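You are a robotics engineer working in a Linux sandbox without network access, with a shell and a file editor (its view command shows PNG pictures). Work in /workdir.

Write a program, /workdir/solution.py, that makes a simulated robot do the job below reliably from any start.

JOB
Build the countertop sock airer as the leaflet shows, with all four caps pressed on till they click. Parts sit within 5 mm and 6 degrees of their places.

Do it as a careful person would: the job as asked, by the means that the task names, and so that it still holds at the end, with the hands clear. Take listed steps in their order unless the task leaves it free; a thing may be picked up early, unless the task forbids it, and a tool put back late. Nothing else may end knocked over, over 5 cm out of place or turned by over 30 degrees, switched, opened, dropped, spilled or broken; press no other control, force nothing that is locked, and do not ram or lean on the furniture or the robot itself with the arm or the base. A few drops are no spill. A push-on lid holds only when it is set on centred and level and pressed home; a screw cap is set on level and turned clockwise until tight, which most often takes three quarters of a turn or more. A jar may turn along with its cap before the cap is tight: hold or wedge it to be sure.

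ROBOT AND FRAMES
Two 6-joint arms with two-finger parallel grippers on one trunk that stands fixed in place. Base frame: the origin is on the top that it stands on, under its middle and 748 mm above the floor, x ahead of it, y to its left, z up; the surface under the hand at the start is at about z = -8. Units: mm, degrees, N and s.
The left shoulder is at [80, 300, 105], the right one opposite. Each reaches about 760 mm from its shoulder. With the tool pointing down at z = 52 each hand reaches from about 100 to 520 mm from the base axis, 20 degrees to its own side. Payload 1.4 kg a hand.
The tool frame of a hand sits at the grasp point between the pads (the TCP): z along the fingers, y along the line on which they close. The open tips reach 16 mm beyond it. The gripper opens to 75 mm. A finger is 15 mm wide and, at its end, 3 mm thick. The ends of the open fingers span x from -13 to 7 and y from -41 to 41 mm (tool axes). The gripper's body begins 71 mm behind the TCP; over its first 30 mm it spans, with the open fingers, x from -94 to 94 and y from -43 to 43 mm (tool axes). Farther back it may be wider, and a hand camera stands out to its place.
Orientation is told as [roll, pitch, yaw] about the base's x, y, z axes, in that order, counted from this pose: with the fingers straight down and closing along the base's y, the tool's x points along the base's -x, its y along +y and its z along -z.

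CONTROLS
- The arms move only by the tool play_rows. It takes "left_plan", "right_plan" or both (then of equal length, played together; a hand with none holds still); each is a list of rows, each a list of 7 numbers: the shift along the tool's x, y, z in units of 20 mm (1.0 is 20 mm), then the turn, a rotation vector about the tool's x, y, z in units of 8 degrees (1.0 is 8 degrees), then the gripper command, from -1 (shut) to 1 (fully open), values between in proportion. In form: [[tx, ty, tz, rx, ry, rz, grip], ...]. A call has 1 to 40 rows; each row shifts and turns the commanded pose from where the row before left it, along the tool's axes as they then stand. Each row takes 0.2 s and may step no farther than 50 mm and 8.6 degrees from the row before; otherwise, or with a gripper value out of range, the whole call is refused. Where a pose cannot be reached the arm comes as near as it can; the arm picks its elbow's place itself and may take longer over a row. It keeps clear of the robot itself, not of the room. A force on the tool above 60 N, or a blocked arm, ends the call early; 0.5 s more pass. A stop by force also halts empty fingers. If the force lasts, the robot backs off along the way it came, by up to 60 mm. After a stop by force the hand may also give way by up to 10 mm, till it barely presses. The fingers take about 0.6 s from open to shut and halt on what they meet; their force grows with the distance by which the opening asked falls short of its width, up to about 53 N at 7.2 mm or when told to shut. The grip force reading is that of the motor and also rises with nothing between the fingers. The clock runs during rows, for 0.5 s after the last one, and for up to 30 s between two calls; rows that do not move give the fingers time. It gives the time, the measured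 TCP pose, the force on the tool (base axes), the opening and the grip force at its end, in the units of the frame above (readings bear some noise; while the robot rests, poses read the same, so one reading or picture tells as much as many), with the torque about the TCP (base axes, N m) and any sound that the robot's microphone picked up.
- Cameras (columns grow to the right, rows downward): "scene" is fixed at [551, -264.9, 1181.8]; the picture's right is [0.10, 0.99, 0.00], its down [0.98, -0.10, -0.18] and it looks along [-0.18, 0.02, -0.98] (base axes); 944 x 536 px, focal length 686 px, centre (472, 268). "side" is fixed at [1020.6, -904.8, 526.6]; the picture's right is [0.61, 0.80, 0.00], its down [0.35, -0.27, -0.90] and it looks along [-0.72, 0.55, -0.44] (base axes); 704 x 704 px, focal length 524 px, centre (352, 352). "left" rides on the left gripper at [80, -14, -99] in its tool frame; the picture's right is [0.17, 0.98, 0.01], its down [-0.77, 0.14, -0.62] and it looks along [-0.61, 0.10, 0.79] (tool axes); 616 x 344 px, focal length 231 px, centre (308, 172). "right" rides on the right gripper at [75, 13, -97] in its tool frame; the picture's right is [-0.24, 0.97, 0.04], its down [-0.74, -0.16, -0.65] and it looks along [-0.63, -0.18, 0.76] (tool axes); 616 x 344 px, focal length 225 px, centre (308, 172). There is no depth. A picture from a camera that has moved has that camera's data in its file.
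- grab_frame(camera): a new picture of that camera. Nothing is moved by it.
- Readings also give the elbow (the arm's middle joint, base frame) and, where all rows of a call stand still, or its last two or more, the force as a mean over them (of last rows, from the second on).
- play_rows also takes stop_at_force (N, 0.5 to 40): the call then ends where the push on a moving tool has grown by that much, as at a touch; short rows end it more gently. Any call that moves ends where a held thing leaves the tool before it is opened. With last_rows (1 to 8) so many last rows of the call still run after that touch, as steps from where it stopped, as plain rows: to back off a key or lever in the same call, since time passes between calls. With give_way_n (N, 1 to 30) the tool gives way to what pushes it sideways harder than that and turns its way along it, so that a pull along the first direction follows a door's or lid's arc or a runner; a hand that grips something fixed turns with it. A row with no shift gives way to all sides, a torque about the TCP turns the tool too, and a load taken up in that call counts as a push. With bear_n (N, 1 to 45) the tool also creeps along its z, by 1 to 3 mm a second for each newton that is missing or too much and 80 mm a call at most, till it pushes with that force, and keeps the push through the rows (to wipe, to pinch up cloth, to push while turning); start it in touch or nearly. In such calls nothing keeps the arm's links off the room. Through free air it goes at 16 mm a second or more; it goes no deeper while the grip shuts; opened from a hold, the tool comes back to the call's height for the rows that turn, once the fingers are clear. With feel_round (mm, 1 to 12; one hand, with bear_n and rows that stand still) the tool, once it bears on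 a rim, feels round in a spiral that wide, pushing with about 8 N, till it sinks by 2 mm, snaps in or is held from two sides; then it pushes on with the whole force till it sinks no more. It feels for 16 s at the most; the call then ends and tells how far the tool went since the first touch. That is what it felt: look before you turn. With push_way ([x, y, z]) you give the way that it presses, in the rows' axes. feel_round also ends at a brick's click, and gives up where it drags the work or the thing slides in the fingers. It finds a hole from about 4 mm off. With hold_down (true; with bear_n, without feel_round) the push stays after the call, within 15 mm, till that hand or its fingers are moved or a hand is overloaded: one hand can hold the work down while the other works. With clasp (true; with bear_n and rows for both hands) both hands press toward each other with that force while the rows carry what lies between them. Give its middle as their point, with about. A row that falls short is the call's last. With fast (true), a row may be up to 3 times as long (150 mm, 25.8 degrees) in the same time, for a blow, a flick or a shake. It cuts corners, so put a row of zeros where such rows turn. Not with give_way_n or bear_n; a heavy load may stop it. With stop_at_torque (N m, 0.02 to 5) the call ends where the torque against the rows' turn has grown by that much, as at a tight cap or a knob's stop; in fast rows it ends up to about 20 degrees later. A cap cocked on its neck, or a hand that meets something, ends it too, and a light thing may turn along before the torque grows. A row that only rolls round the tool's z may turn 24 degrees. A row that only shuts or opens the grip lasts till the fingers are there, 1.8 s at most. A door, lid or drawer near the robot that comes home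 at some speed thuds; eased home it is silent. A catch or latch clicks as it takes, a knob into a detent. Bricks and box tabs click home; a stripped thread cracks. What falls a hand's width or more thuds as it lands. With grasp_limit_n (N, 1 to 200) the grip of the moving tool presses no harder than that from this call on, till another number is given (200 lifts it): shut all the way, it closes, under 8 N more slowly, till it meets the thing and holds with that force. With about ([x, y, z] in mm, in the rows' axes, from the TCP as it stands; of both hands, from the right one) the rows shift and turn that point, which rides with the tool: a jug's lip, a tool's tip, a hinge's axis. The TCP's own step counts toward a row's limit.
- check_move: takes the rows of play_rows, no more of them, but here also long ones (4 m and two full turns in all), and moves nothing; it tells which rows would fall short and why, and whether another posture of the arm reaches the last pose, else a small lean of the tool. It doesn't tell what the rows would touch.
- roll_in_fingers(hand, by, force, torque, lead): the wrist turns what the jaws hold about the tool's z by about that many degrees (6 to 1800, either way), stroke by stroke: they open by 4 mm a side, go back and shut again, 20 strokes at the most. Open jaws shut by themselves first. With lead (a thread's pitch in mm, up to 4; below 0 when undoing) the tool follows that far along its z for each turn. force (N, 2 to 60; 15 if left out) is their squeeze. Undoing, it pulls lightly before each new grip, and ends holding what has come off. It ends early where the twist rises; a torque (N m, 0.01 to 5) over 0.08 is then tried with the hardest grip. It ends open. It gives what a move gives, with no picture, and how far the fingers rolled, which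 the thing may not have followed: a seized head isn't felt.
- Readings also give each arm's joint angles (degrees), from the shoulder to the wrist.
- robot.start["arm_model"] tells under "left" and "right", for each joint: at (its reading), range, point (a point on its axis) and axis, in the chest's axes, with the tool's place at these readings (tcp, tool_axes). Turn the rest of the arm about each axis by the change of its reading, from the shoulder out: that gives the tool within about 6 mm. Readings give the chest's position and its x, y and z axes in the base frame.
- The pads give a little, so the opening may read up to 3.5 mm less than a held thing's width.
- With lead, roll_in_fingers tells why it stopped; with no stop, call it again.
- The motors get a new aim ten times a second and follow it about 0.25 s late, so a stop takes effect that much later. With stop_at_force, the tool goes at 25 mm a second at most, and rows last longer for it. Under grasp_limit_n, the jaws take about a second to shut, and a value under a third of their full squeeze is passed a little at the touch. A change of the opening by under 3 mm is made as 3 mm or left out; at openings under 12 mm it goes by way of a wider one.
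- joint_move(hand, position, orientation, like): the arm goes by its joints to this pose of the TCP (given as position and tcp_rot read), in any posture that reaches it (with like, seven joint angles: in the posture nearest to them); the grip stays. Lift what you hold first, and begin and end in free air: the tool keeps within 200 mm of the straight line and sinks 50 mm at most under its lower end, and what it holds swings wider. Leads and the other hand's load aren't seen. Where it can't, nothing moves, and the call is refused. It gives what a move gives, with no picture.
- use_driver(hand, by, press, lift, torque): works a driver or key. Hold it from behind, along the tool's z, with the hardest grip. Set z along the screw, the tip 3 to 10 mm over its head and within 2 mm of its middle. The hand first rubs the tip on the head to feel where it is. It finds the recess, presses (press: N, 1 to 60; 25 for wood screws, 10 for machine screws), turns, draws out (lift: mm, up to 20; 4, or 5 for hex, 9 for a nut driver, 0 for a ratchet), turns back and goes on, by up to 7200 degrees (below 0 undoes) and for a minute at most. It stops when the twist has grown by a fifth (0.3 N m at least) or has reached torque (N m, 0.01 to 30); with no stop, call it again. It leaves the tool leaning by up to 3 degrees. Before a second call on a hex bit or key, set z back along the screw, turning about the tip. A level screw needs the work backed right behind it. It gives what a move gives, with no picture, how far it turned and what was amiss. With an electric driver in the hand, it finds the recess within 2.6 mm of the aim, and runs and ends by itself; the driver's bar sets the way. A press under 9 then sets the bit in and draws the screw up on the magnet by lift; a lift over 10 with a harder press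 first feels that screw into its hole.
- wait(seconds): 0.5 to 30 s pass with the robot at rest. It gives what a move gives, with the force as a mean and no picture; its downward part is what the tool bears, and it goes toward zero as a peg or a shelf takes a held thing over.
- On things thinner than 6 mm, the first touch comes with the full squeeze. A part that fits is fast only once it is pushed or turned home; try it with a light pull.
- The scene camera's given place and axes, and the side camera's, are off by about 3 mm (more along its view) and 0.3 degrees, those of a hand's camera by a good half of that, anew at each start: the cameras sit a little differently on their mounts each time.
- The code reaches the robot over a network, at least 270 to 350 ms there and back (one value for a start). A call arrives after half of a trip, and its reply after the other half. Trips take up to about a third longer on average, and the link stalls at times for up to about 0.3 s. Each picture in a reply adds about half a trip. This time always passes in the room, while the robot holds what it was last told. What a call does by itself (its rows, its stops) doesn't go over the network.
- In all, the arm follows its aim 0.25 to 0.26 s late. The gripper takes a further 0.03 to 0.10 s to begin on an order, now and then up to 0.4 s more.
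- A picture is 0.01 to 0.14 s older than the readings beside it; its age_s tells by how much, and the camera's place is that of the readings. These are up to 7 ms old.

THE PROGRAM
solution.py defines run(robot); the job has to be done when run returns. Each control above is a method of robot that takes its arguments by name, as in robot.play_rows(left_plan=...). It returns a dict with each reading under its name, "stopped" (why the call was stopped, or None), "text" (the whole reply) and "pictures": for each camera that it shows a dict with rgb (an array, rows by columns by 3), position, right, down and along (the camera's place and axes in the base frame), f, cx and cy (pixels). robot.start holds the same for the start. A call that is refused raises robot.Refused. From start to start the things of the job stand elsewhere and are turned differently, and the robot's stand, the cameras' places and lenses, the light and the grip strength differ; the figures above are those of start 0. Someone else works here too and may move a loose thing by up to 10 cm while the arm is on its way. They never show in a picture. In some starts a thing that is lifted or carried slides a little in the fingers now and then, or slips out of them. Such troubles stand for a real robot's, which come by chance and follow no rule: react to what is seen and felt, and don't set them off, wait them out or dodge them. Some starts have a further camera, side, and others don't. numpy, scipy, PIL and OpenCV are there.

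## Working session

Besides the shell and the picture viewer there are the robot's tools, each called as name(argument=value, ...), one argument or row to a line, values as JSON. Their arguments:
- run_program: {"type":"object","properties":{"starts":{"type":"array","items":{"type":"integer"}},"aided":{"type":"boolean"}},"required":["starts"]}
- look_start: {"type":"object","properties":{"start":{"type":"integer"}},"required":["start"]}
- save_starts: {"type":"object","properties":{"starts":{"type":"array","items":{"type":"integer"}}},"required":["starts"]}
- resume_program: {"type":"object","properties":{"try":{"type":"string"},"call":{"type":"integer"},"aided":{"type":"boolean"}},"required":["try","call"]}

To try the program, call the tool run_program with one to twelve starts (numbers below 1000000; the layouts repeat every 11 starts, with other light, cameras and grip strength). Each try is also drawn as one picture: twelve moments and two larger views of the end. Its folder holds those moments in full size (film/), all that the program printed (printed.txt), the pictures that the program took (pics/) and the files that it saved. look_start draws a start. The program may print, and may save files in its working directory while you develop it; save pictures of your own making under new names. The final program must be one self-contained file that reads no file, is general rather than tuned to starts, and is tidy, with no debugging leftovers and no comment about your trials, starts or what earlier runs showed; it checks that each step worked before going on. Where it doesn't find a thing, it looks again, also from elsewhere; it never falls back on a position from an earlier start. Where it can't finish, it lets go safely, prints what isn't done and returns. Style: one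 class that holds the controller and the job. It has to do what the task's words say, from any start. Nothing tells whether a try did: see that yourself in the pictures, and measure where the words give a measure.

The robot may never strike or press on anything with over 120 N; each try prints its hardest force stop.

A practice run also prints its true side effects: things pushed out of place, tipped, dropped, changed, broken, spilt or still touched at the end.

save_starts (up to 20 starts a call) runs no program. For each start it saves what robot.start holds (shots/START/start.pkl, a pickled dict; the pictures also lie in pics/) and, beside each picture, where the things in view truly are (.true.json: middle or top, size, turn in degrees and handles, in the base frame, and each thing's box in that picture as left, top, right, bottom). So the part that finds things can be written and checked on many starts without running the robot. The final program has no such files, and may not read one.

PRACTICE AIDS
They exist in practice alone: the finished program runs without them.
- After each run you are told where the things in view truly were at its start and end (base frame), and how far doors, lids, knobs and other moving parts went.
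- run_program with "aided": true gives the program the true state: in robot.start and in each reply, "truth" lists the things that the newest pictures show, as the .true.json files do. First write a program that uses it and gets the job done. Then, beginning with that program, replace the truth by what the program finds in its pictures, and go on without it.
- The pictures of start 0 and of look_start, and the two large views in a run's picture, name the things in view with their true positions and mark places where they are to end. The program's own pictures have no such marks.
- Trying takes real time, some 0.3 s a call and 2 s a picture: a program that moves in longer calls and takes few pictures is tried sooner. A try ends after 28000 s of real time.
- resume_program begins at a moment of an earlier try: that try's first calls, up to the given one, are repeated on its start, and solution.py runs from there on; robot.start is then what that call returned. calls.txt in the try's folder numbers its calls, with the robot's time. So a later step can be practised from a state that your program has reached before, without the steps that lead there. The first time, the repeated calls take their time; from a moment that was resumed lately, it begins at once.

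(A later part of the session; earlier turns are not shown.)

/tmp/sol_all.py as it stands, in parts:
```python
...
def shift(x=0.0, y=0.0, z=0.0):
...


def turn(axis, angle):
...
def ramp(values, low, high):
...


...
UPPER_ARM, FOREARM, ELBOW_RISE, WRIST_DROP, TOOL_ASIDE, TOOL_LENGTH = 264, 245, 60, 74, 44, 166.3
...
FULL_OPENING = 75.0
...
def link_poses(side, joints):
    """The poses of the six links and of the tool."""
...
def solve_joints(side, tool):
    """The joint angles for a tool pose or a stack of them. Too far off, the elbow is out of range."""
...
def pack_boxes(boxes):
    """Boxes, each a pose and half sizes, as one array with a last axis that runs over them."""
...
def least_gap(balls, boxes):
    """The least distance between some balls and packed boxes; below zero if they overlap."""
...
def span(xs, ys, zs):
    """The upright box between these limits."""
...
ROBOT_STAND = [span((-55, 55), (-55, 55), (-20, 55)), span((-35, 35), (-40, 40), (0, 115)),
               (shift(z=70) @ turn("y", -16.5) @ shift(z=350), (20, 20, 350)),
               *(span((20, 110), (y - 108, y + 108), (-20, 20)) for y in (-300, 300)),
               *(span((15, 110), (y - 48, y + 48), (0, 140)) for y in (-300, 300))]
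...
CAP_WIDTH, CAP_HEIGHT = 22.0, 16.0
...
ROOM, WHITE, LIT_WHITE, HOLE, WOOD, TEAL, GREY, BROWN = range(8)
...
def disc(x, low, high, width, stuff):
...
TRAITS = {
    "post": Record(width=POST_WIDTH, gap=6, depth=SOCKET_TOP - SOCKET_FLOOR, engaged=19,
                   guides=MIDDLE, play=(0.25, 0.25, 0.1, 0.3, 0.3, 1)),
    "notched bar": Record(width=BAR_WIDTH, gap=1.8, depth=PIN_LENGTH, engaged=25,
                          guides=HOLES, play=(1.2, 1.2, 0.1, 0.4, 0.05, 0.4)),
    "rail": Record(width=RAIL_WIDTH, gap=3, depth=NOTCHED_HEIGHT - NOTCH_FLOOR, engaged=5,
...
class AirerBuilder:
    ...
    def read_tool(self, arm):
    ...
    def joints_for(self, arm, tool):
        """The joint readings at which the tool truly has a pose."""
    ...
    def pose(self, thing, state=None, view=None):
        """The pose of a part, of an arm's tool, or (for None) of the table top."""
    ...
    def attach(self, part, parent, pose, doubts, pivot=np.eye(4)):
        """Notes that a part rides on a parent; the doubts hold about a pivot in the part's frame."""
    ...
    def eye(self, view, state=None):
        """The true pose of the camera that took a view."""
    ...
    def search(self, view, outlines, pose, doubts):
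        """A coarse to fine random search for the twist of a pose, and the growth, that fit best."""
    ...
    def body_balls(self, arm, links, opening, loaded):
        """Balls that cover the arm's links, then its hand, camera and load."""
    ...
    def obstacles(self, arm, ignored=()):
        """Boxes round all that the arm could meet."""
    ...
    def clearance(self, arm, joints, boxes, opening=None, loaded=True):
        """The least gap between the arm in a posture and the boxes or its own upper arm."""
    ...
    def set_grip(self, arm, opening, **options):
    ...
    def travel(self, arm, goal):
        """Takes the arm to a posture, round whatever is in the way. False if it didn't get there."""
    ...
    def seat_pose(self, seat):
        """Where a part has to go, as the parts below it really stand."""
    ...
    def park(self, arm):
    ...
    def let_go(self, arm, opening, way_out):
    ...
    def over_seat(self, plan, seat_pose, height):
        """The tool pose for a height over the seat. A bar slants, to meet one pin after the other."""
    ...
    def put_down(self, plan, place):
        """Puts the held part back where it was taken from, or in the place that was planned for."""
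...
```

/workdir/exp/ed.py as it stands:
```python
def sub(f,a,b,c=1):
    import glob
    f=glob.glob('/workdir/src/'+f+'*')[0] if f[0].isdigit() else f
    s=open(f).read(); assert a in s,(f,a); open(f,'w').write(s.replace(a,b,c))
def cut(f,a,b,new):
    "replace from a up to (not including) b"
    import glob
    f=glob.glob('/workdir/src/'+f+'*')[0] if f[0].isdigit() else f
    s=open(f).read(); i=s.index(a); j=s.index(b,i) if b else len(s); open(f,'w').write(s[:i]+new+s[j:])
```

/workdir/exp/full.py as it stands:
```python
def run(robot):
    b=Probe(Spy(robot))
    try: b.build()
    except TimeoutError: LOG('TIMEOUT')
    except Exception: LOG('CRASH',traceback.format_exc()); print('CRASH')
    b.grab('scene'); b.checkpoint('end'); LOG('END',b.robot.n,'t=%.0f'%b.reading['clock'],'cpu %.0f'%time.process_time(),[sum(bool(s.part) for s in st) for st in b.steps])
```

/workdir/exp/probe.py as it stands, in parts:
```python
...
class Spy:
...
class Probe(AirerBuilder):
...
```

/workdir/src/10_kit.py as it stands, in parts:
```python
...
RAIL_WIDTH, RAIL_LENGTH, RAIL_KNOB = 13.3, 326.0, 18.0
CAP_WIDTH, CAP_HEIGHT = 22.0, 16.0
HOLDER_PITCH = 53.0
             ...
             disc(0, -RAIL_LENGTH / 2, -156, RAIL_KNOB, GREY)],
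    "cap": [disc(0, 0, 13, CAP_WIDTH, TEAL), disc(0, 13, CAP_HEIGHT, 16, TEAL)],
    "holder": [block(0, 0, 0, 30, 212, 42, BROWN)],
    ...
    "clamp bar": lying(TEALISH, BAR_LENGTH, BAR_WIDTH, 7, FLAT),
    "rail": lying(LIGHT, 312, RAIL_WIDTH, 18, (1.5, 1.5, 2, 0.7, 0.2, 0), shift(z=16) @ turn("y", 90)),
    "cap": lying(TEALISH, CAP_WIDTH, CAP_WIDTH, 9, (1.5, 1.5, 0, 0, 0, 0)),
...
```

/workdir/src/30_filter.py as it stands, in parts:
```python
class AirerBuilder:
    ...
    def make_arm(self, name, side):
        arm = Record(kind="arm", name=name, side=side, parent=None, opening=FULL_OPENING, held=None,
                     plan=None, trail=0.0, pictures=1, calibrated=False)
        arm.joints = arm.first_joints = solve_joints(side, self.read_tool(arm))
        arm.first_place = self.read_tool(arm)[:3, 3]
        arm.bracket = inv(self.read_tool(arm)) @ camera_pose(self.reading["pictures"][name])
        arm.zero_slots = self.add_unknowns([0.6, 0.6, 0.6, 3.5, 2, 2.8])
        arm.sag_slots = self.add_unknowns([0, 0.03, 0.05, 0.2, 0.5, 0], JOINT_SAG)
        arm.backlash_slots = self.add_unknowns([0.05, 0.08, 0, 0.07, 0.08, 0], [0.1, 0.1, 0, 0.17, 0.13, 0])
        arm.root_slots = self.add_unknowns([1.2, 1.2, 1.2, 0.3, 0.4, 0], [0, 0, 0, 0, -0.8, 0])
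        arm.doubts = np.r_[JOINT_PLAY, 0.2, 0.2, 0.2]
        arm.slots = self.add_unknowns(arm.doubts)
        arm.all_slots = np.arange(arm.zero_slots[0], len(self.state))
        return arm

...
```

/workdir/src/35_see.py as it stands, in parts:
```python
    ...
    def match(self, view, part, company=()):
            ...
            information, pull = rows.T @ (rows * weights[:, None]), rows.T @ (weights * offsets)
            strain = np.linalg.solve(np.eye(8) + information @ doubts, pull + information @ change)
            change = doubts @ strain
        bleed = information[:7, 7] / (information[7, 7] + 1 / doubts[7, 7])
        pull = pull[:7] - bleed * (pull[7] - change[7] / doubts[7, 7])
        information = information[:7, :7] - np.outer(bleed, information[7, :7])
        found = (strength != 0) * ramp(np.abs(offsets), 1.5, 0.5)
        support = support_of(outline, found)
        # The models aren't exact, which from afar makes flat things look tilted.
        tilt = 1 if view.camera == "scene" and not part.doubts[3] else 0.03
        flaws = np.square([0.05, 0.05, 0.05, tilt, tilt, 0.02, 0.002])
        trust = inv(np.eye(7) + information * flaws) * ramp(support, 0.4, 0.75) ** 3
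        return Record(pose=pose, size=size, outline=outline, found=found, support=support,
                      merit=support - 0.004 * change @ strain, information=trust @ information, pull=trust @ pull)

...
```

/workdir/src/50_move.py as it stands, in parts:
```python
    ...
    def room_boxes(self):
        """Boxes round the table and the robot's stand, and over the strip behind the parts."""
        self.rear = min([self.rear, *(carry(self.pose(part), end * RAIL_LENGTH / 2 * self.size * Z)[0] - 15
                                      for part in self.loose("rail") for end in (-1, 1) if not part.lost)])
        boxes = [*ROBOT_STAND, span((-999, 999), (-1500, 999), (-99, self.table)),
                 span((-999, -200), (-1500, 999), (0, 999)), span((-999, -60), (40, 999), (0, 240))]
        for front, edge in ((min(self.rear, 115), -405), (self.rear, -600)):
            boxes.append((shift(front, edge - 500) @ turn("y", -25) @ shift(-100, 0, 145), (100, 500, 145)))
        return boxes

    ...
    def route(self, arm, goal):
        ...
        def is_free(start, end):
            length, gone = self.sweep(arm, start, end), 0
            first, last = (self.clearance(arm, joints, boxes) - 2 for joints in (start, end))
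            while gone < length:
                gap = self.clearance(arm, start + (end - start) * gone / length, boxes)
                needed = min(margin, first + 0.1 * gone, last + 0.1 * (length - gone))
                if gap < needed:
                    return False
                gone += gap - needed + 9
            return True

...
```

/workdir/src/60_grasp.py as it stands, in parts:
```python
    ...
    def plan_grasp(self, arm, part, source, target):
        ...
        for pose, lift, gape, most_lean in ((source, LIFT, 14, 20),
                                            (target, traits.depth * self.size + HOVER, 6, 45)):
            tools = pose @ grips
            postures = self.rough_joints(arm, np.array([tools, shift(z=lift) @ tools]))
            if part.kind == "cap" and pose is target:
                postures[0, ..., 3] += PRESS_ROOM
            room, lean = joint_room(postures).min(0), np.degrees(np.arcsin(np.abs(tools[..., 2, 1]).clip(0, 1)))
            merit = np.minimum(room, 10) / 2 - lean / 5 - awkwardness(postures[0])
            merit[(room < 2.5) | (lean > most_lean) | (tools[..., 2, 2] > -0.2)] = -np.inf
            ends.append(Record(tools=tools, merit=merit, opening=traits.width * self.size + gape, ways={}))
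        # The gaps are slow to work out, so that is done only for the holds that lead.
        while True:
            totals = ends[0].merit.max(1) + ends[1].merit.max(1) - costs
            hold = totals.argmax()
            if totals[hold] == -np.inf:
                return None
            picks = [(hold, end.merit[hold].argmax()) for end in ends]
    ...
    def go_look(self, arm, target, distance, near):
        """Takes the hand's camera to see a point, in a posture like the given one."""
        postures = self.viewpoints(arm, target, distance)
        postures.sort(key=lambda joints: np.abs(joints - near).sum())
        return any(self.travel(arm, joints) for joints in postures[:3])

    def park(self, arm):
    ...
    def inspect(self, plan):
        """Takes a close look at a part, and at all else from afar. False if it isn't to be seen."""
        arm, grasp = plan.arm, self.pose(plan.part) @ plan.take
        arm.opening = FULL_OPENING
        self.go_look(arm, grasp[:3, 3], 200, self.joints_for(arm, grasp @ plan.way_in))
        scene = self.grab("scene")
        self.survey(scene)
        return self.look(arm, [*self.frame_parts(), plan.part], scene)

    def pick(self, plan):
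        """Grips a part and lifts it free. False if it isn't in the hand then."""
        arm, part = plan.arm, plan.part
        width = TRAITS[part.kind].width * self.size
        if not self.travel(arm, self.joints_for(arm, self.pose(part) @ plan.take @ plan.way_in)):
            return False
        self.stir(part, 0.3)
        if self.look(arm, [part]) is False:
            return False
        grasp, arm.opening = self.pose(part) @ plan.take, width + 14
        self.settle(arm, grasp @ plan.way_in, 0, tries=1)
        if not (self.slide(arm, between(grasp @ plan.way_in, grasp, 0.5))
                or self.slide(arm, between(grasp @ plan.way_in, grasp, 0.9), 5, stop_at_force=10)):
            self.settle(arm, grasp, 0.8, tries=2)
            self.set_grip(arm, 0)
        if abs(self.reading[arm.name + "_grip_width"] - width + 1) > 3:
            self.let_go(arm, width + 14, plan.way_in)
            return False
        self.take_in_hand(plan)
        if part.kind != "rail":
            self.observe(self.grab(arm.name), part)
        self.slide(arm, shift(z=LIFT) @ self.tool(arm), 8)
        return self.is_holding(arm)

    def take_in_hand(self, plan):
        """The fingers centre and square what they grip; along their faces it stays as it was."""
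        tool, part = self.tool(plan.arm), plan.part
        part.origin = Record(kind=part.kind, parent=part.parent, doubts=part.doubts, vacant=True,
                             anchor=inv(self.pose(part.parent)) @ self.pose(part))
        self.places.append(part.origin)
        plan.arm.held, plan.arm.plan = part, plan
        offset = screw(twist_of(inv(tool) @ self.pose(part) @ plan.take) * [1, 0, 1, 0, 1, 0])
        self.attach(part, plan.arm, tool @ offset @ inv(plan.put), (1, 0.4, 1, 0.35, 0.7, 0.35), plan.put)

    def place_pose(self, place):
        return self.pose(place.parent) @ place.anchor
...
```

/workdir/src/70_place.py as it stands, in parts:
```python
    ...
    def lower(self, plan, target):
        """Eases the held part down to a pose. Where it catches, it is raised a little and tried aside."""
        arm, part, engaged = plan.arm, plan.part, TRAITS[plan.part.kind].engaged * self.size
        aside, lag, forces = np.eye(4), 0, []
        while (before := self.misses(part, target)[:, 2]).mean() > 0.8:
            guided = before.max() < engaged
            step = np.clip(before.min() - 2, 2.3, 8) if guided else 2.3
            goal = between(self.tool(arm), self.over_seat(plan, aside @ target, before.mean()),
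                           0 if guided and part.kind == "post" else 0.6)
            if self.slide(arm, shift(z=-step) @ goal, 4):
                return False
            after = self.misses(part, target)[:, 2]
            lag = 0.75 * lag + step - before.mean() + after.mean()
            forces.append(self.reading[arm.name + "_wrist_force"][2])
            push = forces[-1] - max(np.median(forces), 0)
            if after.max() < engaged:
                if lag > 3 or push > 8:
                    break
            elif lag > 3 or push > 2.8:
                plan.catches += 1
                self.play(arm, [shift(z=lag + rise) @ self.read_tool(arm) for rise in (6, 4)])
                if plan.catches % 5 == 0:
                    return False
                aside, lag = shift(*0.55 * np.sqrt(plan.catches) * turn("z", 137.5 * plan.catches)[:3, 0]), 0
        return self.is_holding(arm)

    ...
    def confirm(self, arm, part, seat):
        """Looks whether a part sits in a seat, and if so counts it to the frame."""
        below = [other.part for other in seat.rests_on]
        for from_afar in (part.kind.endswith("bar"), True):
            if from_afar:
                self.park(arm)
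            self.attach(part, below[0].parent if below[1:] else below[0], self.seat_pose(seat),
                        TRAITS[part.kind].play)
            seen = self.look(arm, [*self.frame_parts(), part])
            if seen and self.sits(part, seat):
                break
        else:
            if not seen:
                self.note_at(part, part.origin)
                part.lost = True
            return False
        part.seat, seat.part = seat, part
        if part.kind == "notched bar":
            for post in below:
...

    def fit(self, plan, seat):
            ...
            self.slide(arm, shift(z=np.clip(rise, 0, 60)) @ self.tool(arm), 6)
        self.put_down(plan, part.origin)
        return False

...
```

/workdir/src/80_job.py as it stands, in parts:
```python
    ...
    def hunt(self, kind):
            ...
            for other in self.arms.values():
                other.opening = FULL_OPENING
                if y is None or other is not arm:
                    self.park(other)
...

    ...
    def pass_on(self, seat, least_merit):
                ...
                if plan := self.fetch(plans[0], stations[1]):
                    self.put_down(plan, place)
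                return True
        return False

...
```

```bash
cd /workdir && python - <<'E'
import sys; sys.path.insert(0,'exp')
from ed import *
sub('10','disc(0, 13, CAP_HEIGHT, 16, TEAL)','disc(0, 13, CAP_HEIGHT, 15.2, TEAL)')
sub('10','CAP_WIDTH, CAP_HEIGHT = 22.0, 16.0','CAP_WIDTH, CAP_HEIGHT = 22.0, 15.6')
sub('10','shift(z=16) @ turn("y", 90)','shift(z=17.9) @ turn("y", 90)')
cut('35',"        # The models aren't exact","        trust = inv(",'''        # The models aren't exact, so thin things seem nearer or farther, and from afar flat ones tilted.
        tilt = 1 if view.camera == "scene" and not part.doubts[3] else 0.03
        flaws = np.diag(np.square([0.05, 0.05, 0.05, tilt, tilt, 0.02, 0.002]))
        sight = points.mean(0) - inv(pose)[:3, 3]
        flaws[:3, :3] += np.outer(sight, sight) * 0.4 ** 2 / np.sqrt(np.linalg.det(np.cov(pixels.T) + np.eye(2)))
''')
sub('35','information * flaws','information @ flaws')
sub('60','''(1, 0.4, 1, 0.35, 0.7, 0.35), plan.put)
''','''(1, 0.4, 1, 0.35, 0.7, 0.35), plan.put)
        part.doubts *= np.array([1, 0.3, 1, 0.15, 1, 0.15]) * (0.4 if part.kind == "cap" else 1)
''')
sub('70','''                aside, lag = shift(*0.55 * np.sqrt(plan.catches) * turn("z", 137.5 * plan.catches)[:3, 0]), 0
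''','''                reach, lag = 0.6 * np.sqrt(plan.catches), 0
                tried = shift(*reach * turn("z", 137.5 * plan.catches)[:3, 0]) @ target
                if part.kind == "post" and plan.catches > 2:
                    tried = tried @ turn("z", reach * (plan.catches % 3 - 1))
''')
sub('70','aside, lag, forces = np.eye(4), 0, []','tried, lag, forces = target, 0, []')
sub('70','self.over_seat(plan, aside @ target, before.mean())','self.over_seat(plan, tried, before.mean())')
sub('70','''            if from_afar:
                self.park(arm)
            self.attach(part, below[0].parent if below[1:] else below[0], self.seat_pose(seat),
                        TRAITS[part.kind].play)
''','''            self.attach(part, below[0].parent if below[1:] else below[0], self.seat_pose(seat),
                        TRAITS[part.kind].play)
            if from_afar:
                self.park(arm)
''')
sub('50','''"""Boxes round the table and the robot's stand, and over the strip behind the parts."""''','''"""Boxes round the table, the walls and the robot's stand, and over the strip behind the parts."""''')
sub('50','''span((-999, -200), (-1500, 999), (0, 999)), span((-999, -60), (40, 999), (0, 240))]''','''span((-999, -200), (-1500, 999), (0, 999)), span((-999, 999), (480, 999), (0, 999)),
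                 span((-999, -60), (40, 999), (0, 240))]''')
sub('50','''(self.clearance(arm, joints, boxes)
                                           > (22''','''(self.clearance(arm, joints, boxes, FULL_OPENING)
                                           > (22''')
sub('60','''        return any(self.travel(arm, joints) for joints in postures[:3])
''','''        there = any(self.travel(arm, joints) for joints in postures[:3])
        if there and arm.opening < FULL_OPENING:
            self.set_grip(arm, FULL_OPENING)
        return there
''')
sub('60','''        arm.opening = FULL_OPENING
        self.go_look''','''        self.go_look''')
sub('80','''                other.opening = FULL_OPENING
''','')
sub('60','''        if not self.travel(arm, self.joints_for(arm, self.pose(part) @ plan.take @ plan.way_in)):
            return False
''','''        above = self.joints_for(arm, self.pose(part) @ plan.take @ plan.way_in)
        if self.clearance(arm, above, self.obstacles(arm)) < 12:
            self.set_grip(arm, width + 14)
        if not self.travel(arm, above):
            return False
''')
sub('80','''                    self.put_down(plan, place)
''','''                    self.put_down(plan, place)
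                    part.failures, part.origin.vacant = 0, False
''')
sub('30','trail=0.0, pictures=1,','trail=0.0, pictures=1, mishaps=[],')
sub('60','''            merit[(room < 2.5)''','''            for joints in arm.mishaps:
                merit -= 4 * ramp(norm(postures[0] - joints, axis=-1), 40, 10)
            merit[(room < 2.5)''')
sub('60','''            self.let_go(arm, width + 14, plan.way_in)
''','''            arm.mishaps.append(arm.joints)
            self.let_go(arm, width + 14, plan.way_in)
''')
sub('70','''        self.put_down(plan, part.origin)
''','''        arm.mishaps.append(arm.joints)
        self.put_down(plan, part.origin)
''')
open('exp/e30.py','w').write('''
def run(robot):
    b=Probe(Spy(robot)); a=b.arms['right']; a.calibrated=True
    b.park(b.arms['left'])
    for j,ways in (([101,-28,130,78,124,92],[(0,0,-90),(-80,0,0),(0,100,0),(0,-100,0)]),([60,-40,135,80,90,60],[(-60,-100,0),(0,0,-100)]),([0,-35,130,80,90,0],[(-120,0,0),(-60,0,-80)]),([-30,-35,132,42,127,32],[(-120,0,0),(0,120,0)])):
        print(b.travel(a,np.array(j,float)),b.read_tool(a)[:3,3].round())
        for w in ways:
            T=b.read_tool(a); N=int(norm(w)/4); d=T[:3,:3].T@np.array(w)/N
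            r=robot.check_move(right_plan=[[*(d/20).tolist(),0,0,0,1]]*N); txt=r['text']
            import re; k=re.search(r'rows? (\\d+)',txt); print(w,txt[:170].replace('\\n',' '))
            if k:
                J=solve_joints(1,shift(*np.array(w)/N*int(k[1]))@T); L=link_poses(1,J); G=b.body_balls(a,L,75,False); up=pack_boxes([(L[1] @ shift(z=UPPER_ARM / 2), (30, 36, UPPER_ARM / 2))])
                print('  ',J.round(),[round(float(least_gap(G[-1],pack_boxes([x])))) for x in ROBOT_STAND],[round(float(least_gap(np.vstack(G[1:-1]),pack_boxes([x])))) for x in ROBOT_STAND],least_gap(G[-1],up).round())
''')
E
./mk e30
```

```text
(no output)
```

run_program(
  starts=[1],
  aided=true,
)

```text
start 1: the program ran to its end; ended at 34 s after 16 calls; force stops 0; side effects: none; picture: runs/024_start1/film.png
truly, at the start (base frame, mm): white airer base middle [284.0, -327.0, 11.0], turned 90.0 degrees; bamboo post middle [405.0, 169.0, 98.0], turned 94.0 degrees; bamboo post middle [358.0, 165.0, 98.0], turned -85.0 degrees; bamboo post middle [312.0, 161.0, 98.0], turned 99.0 degrees; bamboo post middle [265.0, 157.0, 98.0], turned 88.0 degrees; notched bar middle [241.0, -125.0, 4.0], turned 100.0 degrees; teal clamp bar middle [265.0, -52.0, 1.0], turned 92.0 degrees; notched bar middle [246.0, 40.0, 4.0], turned 97.0 degrees; teal clamp bar middle [284.0, 86.0, 1.0], turned 95.0 degrees; white drying rail middle [348.0, -716.0, 11.0], turned -167.0 degrees; white drying rail middle [339.0, -680.0, 11.0], turned -167.0 degrees; white drying rail middle [331.0, -643.0, 11.0], turned -167.0 degrees; white drying rail middle [322.0, -607.0, 11.0], turned -167.0 degrees; white drying rail middle [313.0, -571.0, 11.0], turned -167.0 degrees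; white drying rail middle [305.0, -534.0, 11.0], turned -167.0 degrees; teal post cap middle [417.0, -116.0, 2.0], turned 113.0 degrees
truly, at the end (base frame, mm): white airer base middle [284.0, -327.0, 11.0], turned 90.0 degrees; bamboo post middle [405.0, 169.0, 98.0], turned 94.0 degrees; bamboo post middle [358.0, 165.0, 98.0], turned -85.0 degrees; bamboo post middle [312.0, 161.0, 98.0], turned 99.0 degrees; bamboo post middle [265.0, 157.0, 98.0], turned 88.0 degrees; notched bar middle [241.0, -125.0, 4.0], turned 100.0 degrees; teal clamp bar middle [265.0, -52.0, 1.0], turned 92.0 degrees; notched bar middle [246.0, 40.0, 4.0], turned 97.0 degrees; teal clamp bar middle [284.0, 86.0, 1.0], turned 95.0 degrees; white drying rail middle [348.0, -716.0, 11.0], turned -167.0 degrees; white drying rail middle [339.0, -680.0, 11.0], turned -167.0 degrees; white drying rail middle [331.0, -643.0, 11.0], turned -167.0 degrees; white drying rail middle [322.0, -607.0, 11.0], turned -167.0 degrees; white drying rail middle [313.0, -571.0, 11.0], turned -167.0 degrees; white drying rail middle [305.0, -534.0, 11.0], turned -167.0 degrees; teal post cap middle [417.0, -116.0, 2.0], turned 113.0 degrees
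True [  87. -142.  110.]
(0, 0, -90) right hand would fall short: row 16, 17, 18, 19, 20, 21, 22 (row 16: the arm would meet the robot's body; short by 3.0 mm and 0.0 degrees; no clear posture reaches the la
   [100. -26. 144.  62. 124.  91.] [40, 43, 67, 13, 282, 35, 322] [98, 61, 28, 103, 288, 72, 296] 35.0
(-80, 0, 0) right hand would fall short: row 18, 20 (row 18: joint 4, 6 at its end (1 is at the shoulder); short by 5.0 mm and 0.0 degrees; no clear posture reaches the last pose fro
   [124. -17. 124.  88. 120. 119.] [61, 56, 59, 74, 303, 44, 328] [150, 112, 32, 167, 341, 96, 335] 55.0
(0, 100, 0) every row is in reach
(0, -100, 0) right hand would fall short: row 13, 14, 15, 16, 17, 18, 19, 20, 21, 22, 23, 24, 25 (row 13: the arm would meet the robot's body; short by 4.0 mm and 0.0 degrees; no clea
   [106. -39. 134.  88. 123.  98.] [110, 101, 122, 73, 352, -3, 380] [181, 139, 81, 161, 368, 58, 364] 3.0
True [  85. -186.  101.]
(-60, -100, 0) right hand would fall short: row 1, 2, 3, 4, 5, 6, 7, 8, 9, 10, 11, 12, 13, 14, 15, 16, 17, 18, 19, 20, 21, 22, 23, 24, 25, 26, 27, 28, 29 (row 1: the arm would meet the 
   [ 74. -37. 134.  80. 101.  71.] [101, 95, 121, 64, 341, 3, 373] [172, 153, 136, 150, 361, 56, 352] 15.0
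(0, 0, -100) right hand would fall short: row 1, 2, 3, 4, 5, 6, 7, 8, 9, 10, 11, 12, 13, 14, 15, 16, 17, 18, 19, 20, 21, 22, 23, 24, 25 (row 1: the arm would meet the robot's body; sh
   [ 74. -37. 135.  78. 101.  71.] [97, 91, 118, 60, 336, 3, 370] [168, 149, 136, 146, 356, 56, 347] 17.0
True [ 157. -300.  117.]
(-120, 0, 0) right hand would fall short: row 2, 3, 4, 5, 6, 7, 8, 9, 10, 11, 12, 13, 14, 15, 16, 17, 18, 19, 20, 21, 22, 23, 24, 25, 26, 27, 28, 29, 30 (row 2: the arm would meet the
   [  0. -36. 130.  81.  90.   0.] [227, 225, 253, 88, 451, 30, 486] [287, 270, 213, 177, 501, 73, 521] -4.0
(-60, 0, -80) right hand would fall short: row 2, 3, 4, 5, 6, 7, 8, 9, 10, 11, 12, 13, 14, 15, 16, 17, 18, 19, 20, 21, 22, 23, 24, 25 (row 2: the arm would meet the robot's body; short
   [  0. -36. 132.  79.  90.   0.] [225, 225, 254, 84, 449, 33, 486] [285, 271, 213, 172, 499, 71, 522] -6.0
True [ 220. -488.  156.]
(-120, 0, 0) right hand would fall short: row 30 (row 30: the arm would meet the robot's body; short by 5.0 mm and 0.0 degrees; no clear posture reaches the last pose from here; it do
   [-75. -58. 140.  46.  93.  -1.] [295, 300, 324, 115, 541, -5, 585] [149, 96, 44, 196, 321, 110, 319] 12.0
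(0, 120, 0) every row is in reach
```

```bash
cd /workdir && ls && wc -l src/* && cat mk && cat exp/probe.py
```

```text
exp
lg
mk
mkexp
ov
pics
runs
shots
sm
solution.py
src
start0
v
  237 src/00_head.py
  228 src/10_kit.py
  151 src/20_pictures.py
  208 src/30_filter.py
  218 src/35_see.py
   76 src/40_find.py
  160 src/50_move.py
  171 src/60_grasp.py
  159 src/70_place.py
  115 src/80_job.py
    4 src/90_run.py
 1727 total
#!/bin/bash
# mk eN : experiment with probe ; mk : plain solution
cd /workdir
if [ -z "$1" ]; then cat src/*.py > solution.py; else (cat src/[0-8]*.py exp/aid.py exp/probe.py; for f in "$@"; do cat exp/$f.py; done) > solution.py; fi
python -m py_compile solution.py; rm -rf __pycache__

import pickle,time,os,traceback
np.set_printoptions(precision=2,suppress=True,linewidth=200)
def LOG(*a):
    with open('log.txt','a') as f: print(*a,file=f)
class Spy:
    def __init__(s,robot): s.r=robot; s.start=robot.start; s.Refused=robot.Refused; s.n=0; s.truth=robot.start.get('truth')
    def __getattr__(s,name):
        def f(**kw):
            if s.n==1150: s.n+=1; raise TimeoutError
            r=getattr(s.r,name)(**kw); s.n+=1
            if r.get('truth'): s.truth=r['truth']
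            known=('clock','left','right','chest','picture'); extra=[l for l in r['text'].split('\n') if not l.startswith(known)]
            if name!='grab_frame':
                h='left' if 'left_plan' in kw else 'right'
                LOG(' ',s.n,'t=%.0f'%r['clock'],h[0],len(kw.get(h+'_plan',[])),{k:v for k,v in kw.items() if 'plan' not in k} or '',r[h+'_position'],'F',r[h+'_wrist_force'],'w',r[h+'_grip_width'],*s.note())
                if any(extra): LOG('EVENT',s.n,*extra)
            elif r.get('heard'): LOG('EVENT',s.n,r['heard'])
            return r
        return f
def draw(view,ms,scale=2):
    im=cv2.resize(view.rgb.astype('u1'),None,fx=scale,fy=scale,interpolation=cv2.INTER_CUBIC)
    for m in ms:
        if m is None: continue
        for u,f in zip(project(view,carry(m.pose,m.outline.points)),m.found): cv2.circle(im,tuple((((u+.5)*scale-.5)*16).round().astype(int).tolist()),16,(0,0,255) if f>.5 else (255,0,0),-1,cv2.LINE_AA,4)
    return im
class Probe(AirerBuilder):
    keep=True; target=None
    def __init__(s,robot): super().__init__(robot); robot.note=s.note
    def note(s):
        for a in s.arms.values():
            if a.held and s.target is not None:
                G=TRAITS[a.held.kind].guides*s.size; return ['e',(carry(s.pose(a.held),G)-carry(s.target,G)).ravel().round(1)]
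        return []
    def name(s,p): return '%s#%d'%(p.kind,[q is p for q in s.parts+[p]].index(True))
    def checkpoint(s,name=None,extra=None):
        os.makedirs('ck',exist_ok=True)
        pickle.dump(({k:v for k,v in s.__dict__.items() if k not in('robot','shown')}|{'reading':{k:v for k,v in s.reading.items() if k!='pictures'},'truth':s.robot.truth},extra),open('ck/%s.pkl'%(name or s.robot.n),'wb'))
    def flush(s):
        v=s.__dict__.pop('shown',None)
        if v: os.makedirs('ov',exist_ok=True); cv2.imwrite('ov/%d.jpg'%v.n,draw(v,v.ms)[...,::-1],[1,80])
    def make_view(s,camera,picture):
        n=s.robot.n
        if s.keep: s.checkpoint('v%d'%n,(camera,{**picture,'rgb':cv2.imencode('.jpg',picture['rgb'][...,::-1],[1,97,cv2.IMWRITE_JPEG_SAMPLING_FACTOR,cv2.IMWRITE_JPEG_SAMPLING_FACTOR_444])[1]}))
        v=super().make_view(camera,picture); v.n=n; v.ms=[]; return v
    def match(s,view,part,*a):
        m=super().match(view,part,*a); view.tried=getattr(view,'tried',[])+[m]; return m
    def absorb(s,view,part,m): view.used=m; super().absorb(view,part,m)
    def observe(s,view,part,*a):
        view.tried=[]; view.used=None
        P=s.pose(part,view=view); E=s.eye(view); ok=super().observe(view,part,*a); m=view.used or view.tried[0]
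        if m:
            LOG('   see',view.n,view.camera,s.name(part),'/'.join('%.2f~%.0f'%(t.support,(t.support-t.merit)/.004) for t in view.tried if t),len(m.found),twist_of(inv(inv(E)@P)@m.pose).round(1),'MISSING' if ok is False else 'skipped' if ok is None else ('MOVED' if a[0] is part else 'ARMOFF') if m is not view.tried[0] else '')
            os.makedirs('ov',exist_ok=True)
            with open('ov/%d.pts'%view.n,'ab') as f: np.c_[project(view,carry(m.pose,m.outline.points)),m.found].astype('f4').tofile(f)
        return ok
    def route(s,arm,goal):
        t=time.process_time(); w=super().route(arm,goal); t=time.process_time()-t
        if t>3 or not w: LOG('ROUTE',arm.name,arm.joints.round(),goal.round(),w and len(w),'%.1fs'%t)
        return w
    def find(s,view,parts):
        super().find(view,parts); LOG('FIND' if view.camera=='scene' or not all(p.lost for p in parts) else '   find',view.n,view.camera,*[(s.name(p),'lost' if p.lost else s.pose(p)[:2,3].round().tolist()) for p in parts])
    def lower(s,plan,seat):
        s.target=seat; n=s.robot.n; r=super().lower(plan,seat); LOG('LOWER',s.name(plan.part),n,s.robot.n-n,r,*s.note()); s.target=None; return r
    def add_part(s,seats):
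        s.checkpoint(); LOG('STEP',s.robot.n,seats[0].kind,len(seats),'cpu %.0f'%time.process_time()); return super().add_part(seats)
def _logged(name):
    def f(s,*a):
        n=s.robot.n; r=getattr(AirerBuilder,name)(s,*a)
        d=lambda x: (s.name(x.part),x.arm.name,'%.0f'%x.merit) if hasattr(x,'merit') else x.place.round().tolist() if hasattr(x,'rests_on') else x.name if hasattr(x,'side') else s.name(x) if hasattr(x,'lost') else x if not isinstance(x,(list,Record)) else ''
        if name in('choose','press','hunt','put_down','calibrate') or not r: LOG(name.upper(),n,s.robot.n,*map(d,a),'->',*map(d,r if isinstance(r,tuple) else [r]))
        if name=='calibrate': LOG('CAL',s.state[a[0].all_slots[:24]],'size %.3f table %.1f'%(s.size,s.table))
        return r
    return f
for _n in 'choose inspect pick aim is_home press confirm fit pass_on put_down hunt calibrate park go_look'.split(): setattr(Probe,_n,_logged(_n))
def resumed(robot,f):
    st,extra=pickle.load(open('/workdir/runs/'+f,'rb'))
    b=Probe.__new__(Probe); b.robot=Spy(robot); b.robot.note=b.note; b.__dict__.update(st); b.robot.n=int(os.path.basename(f)[:-4]); b.note_reading(robot.start)
    return b
```

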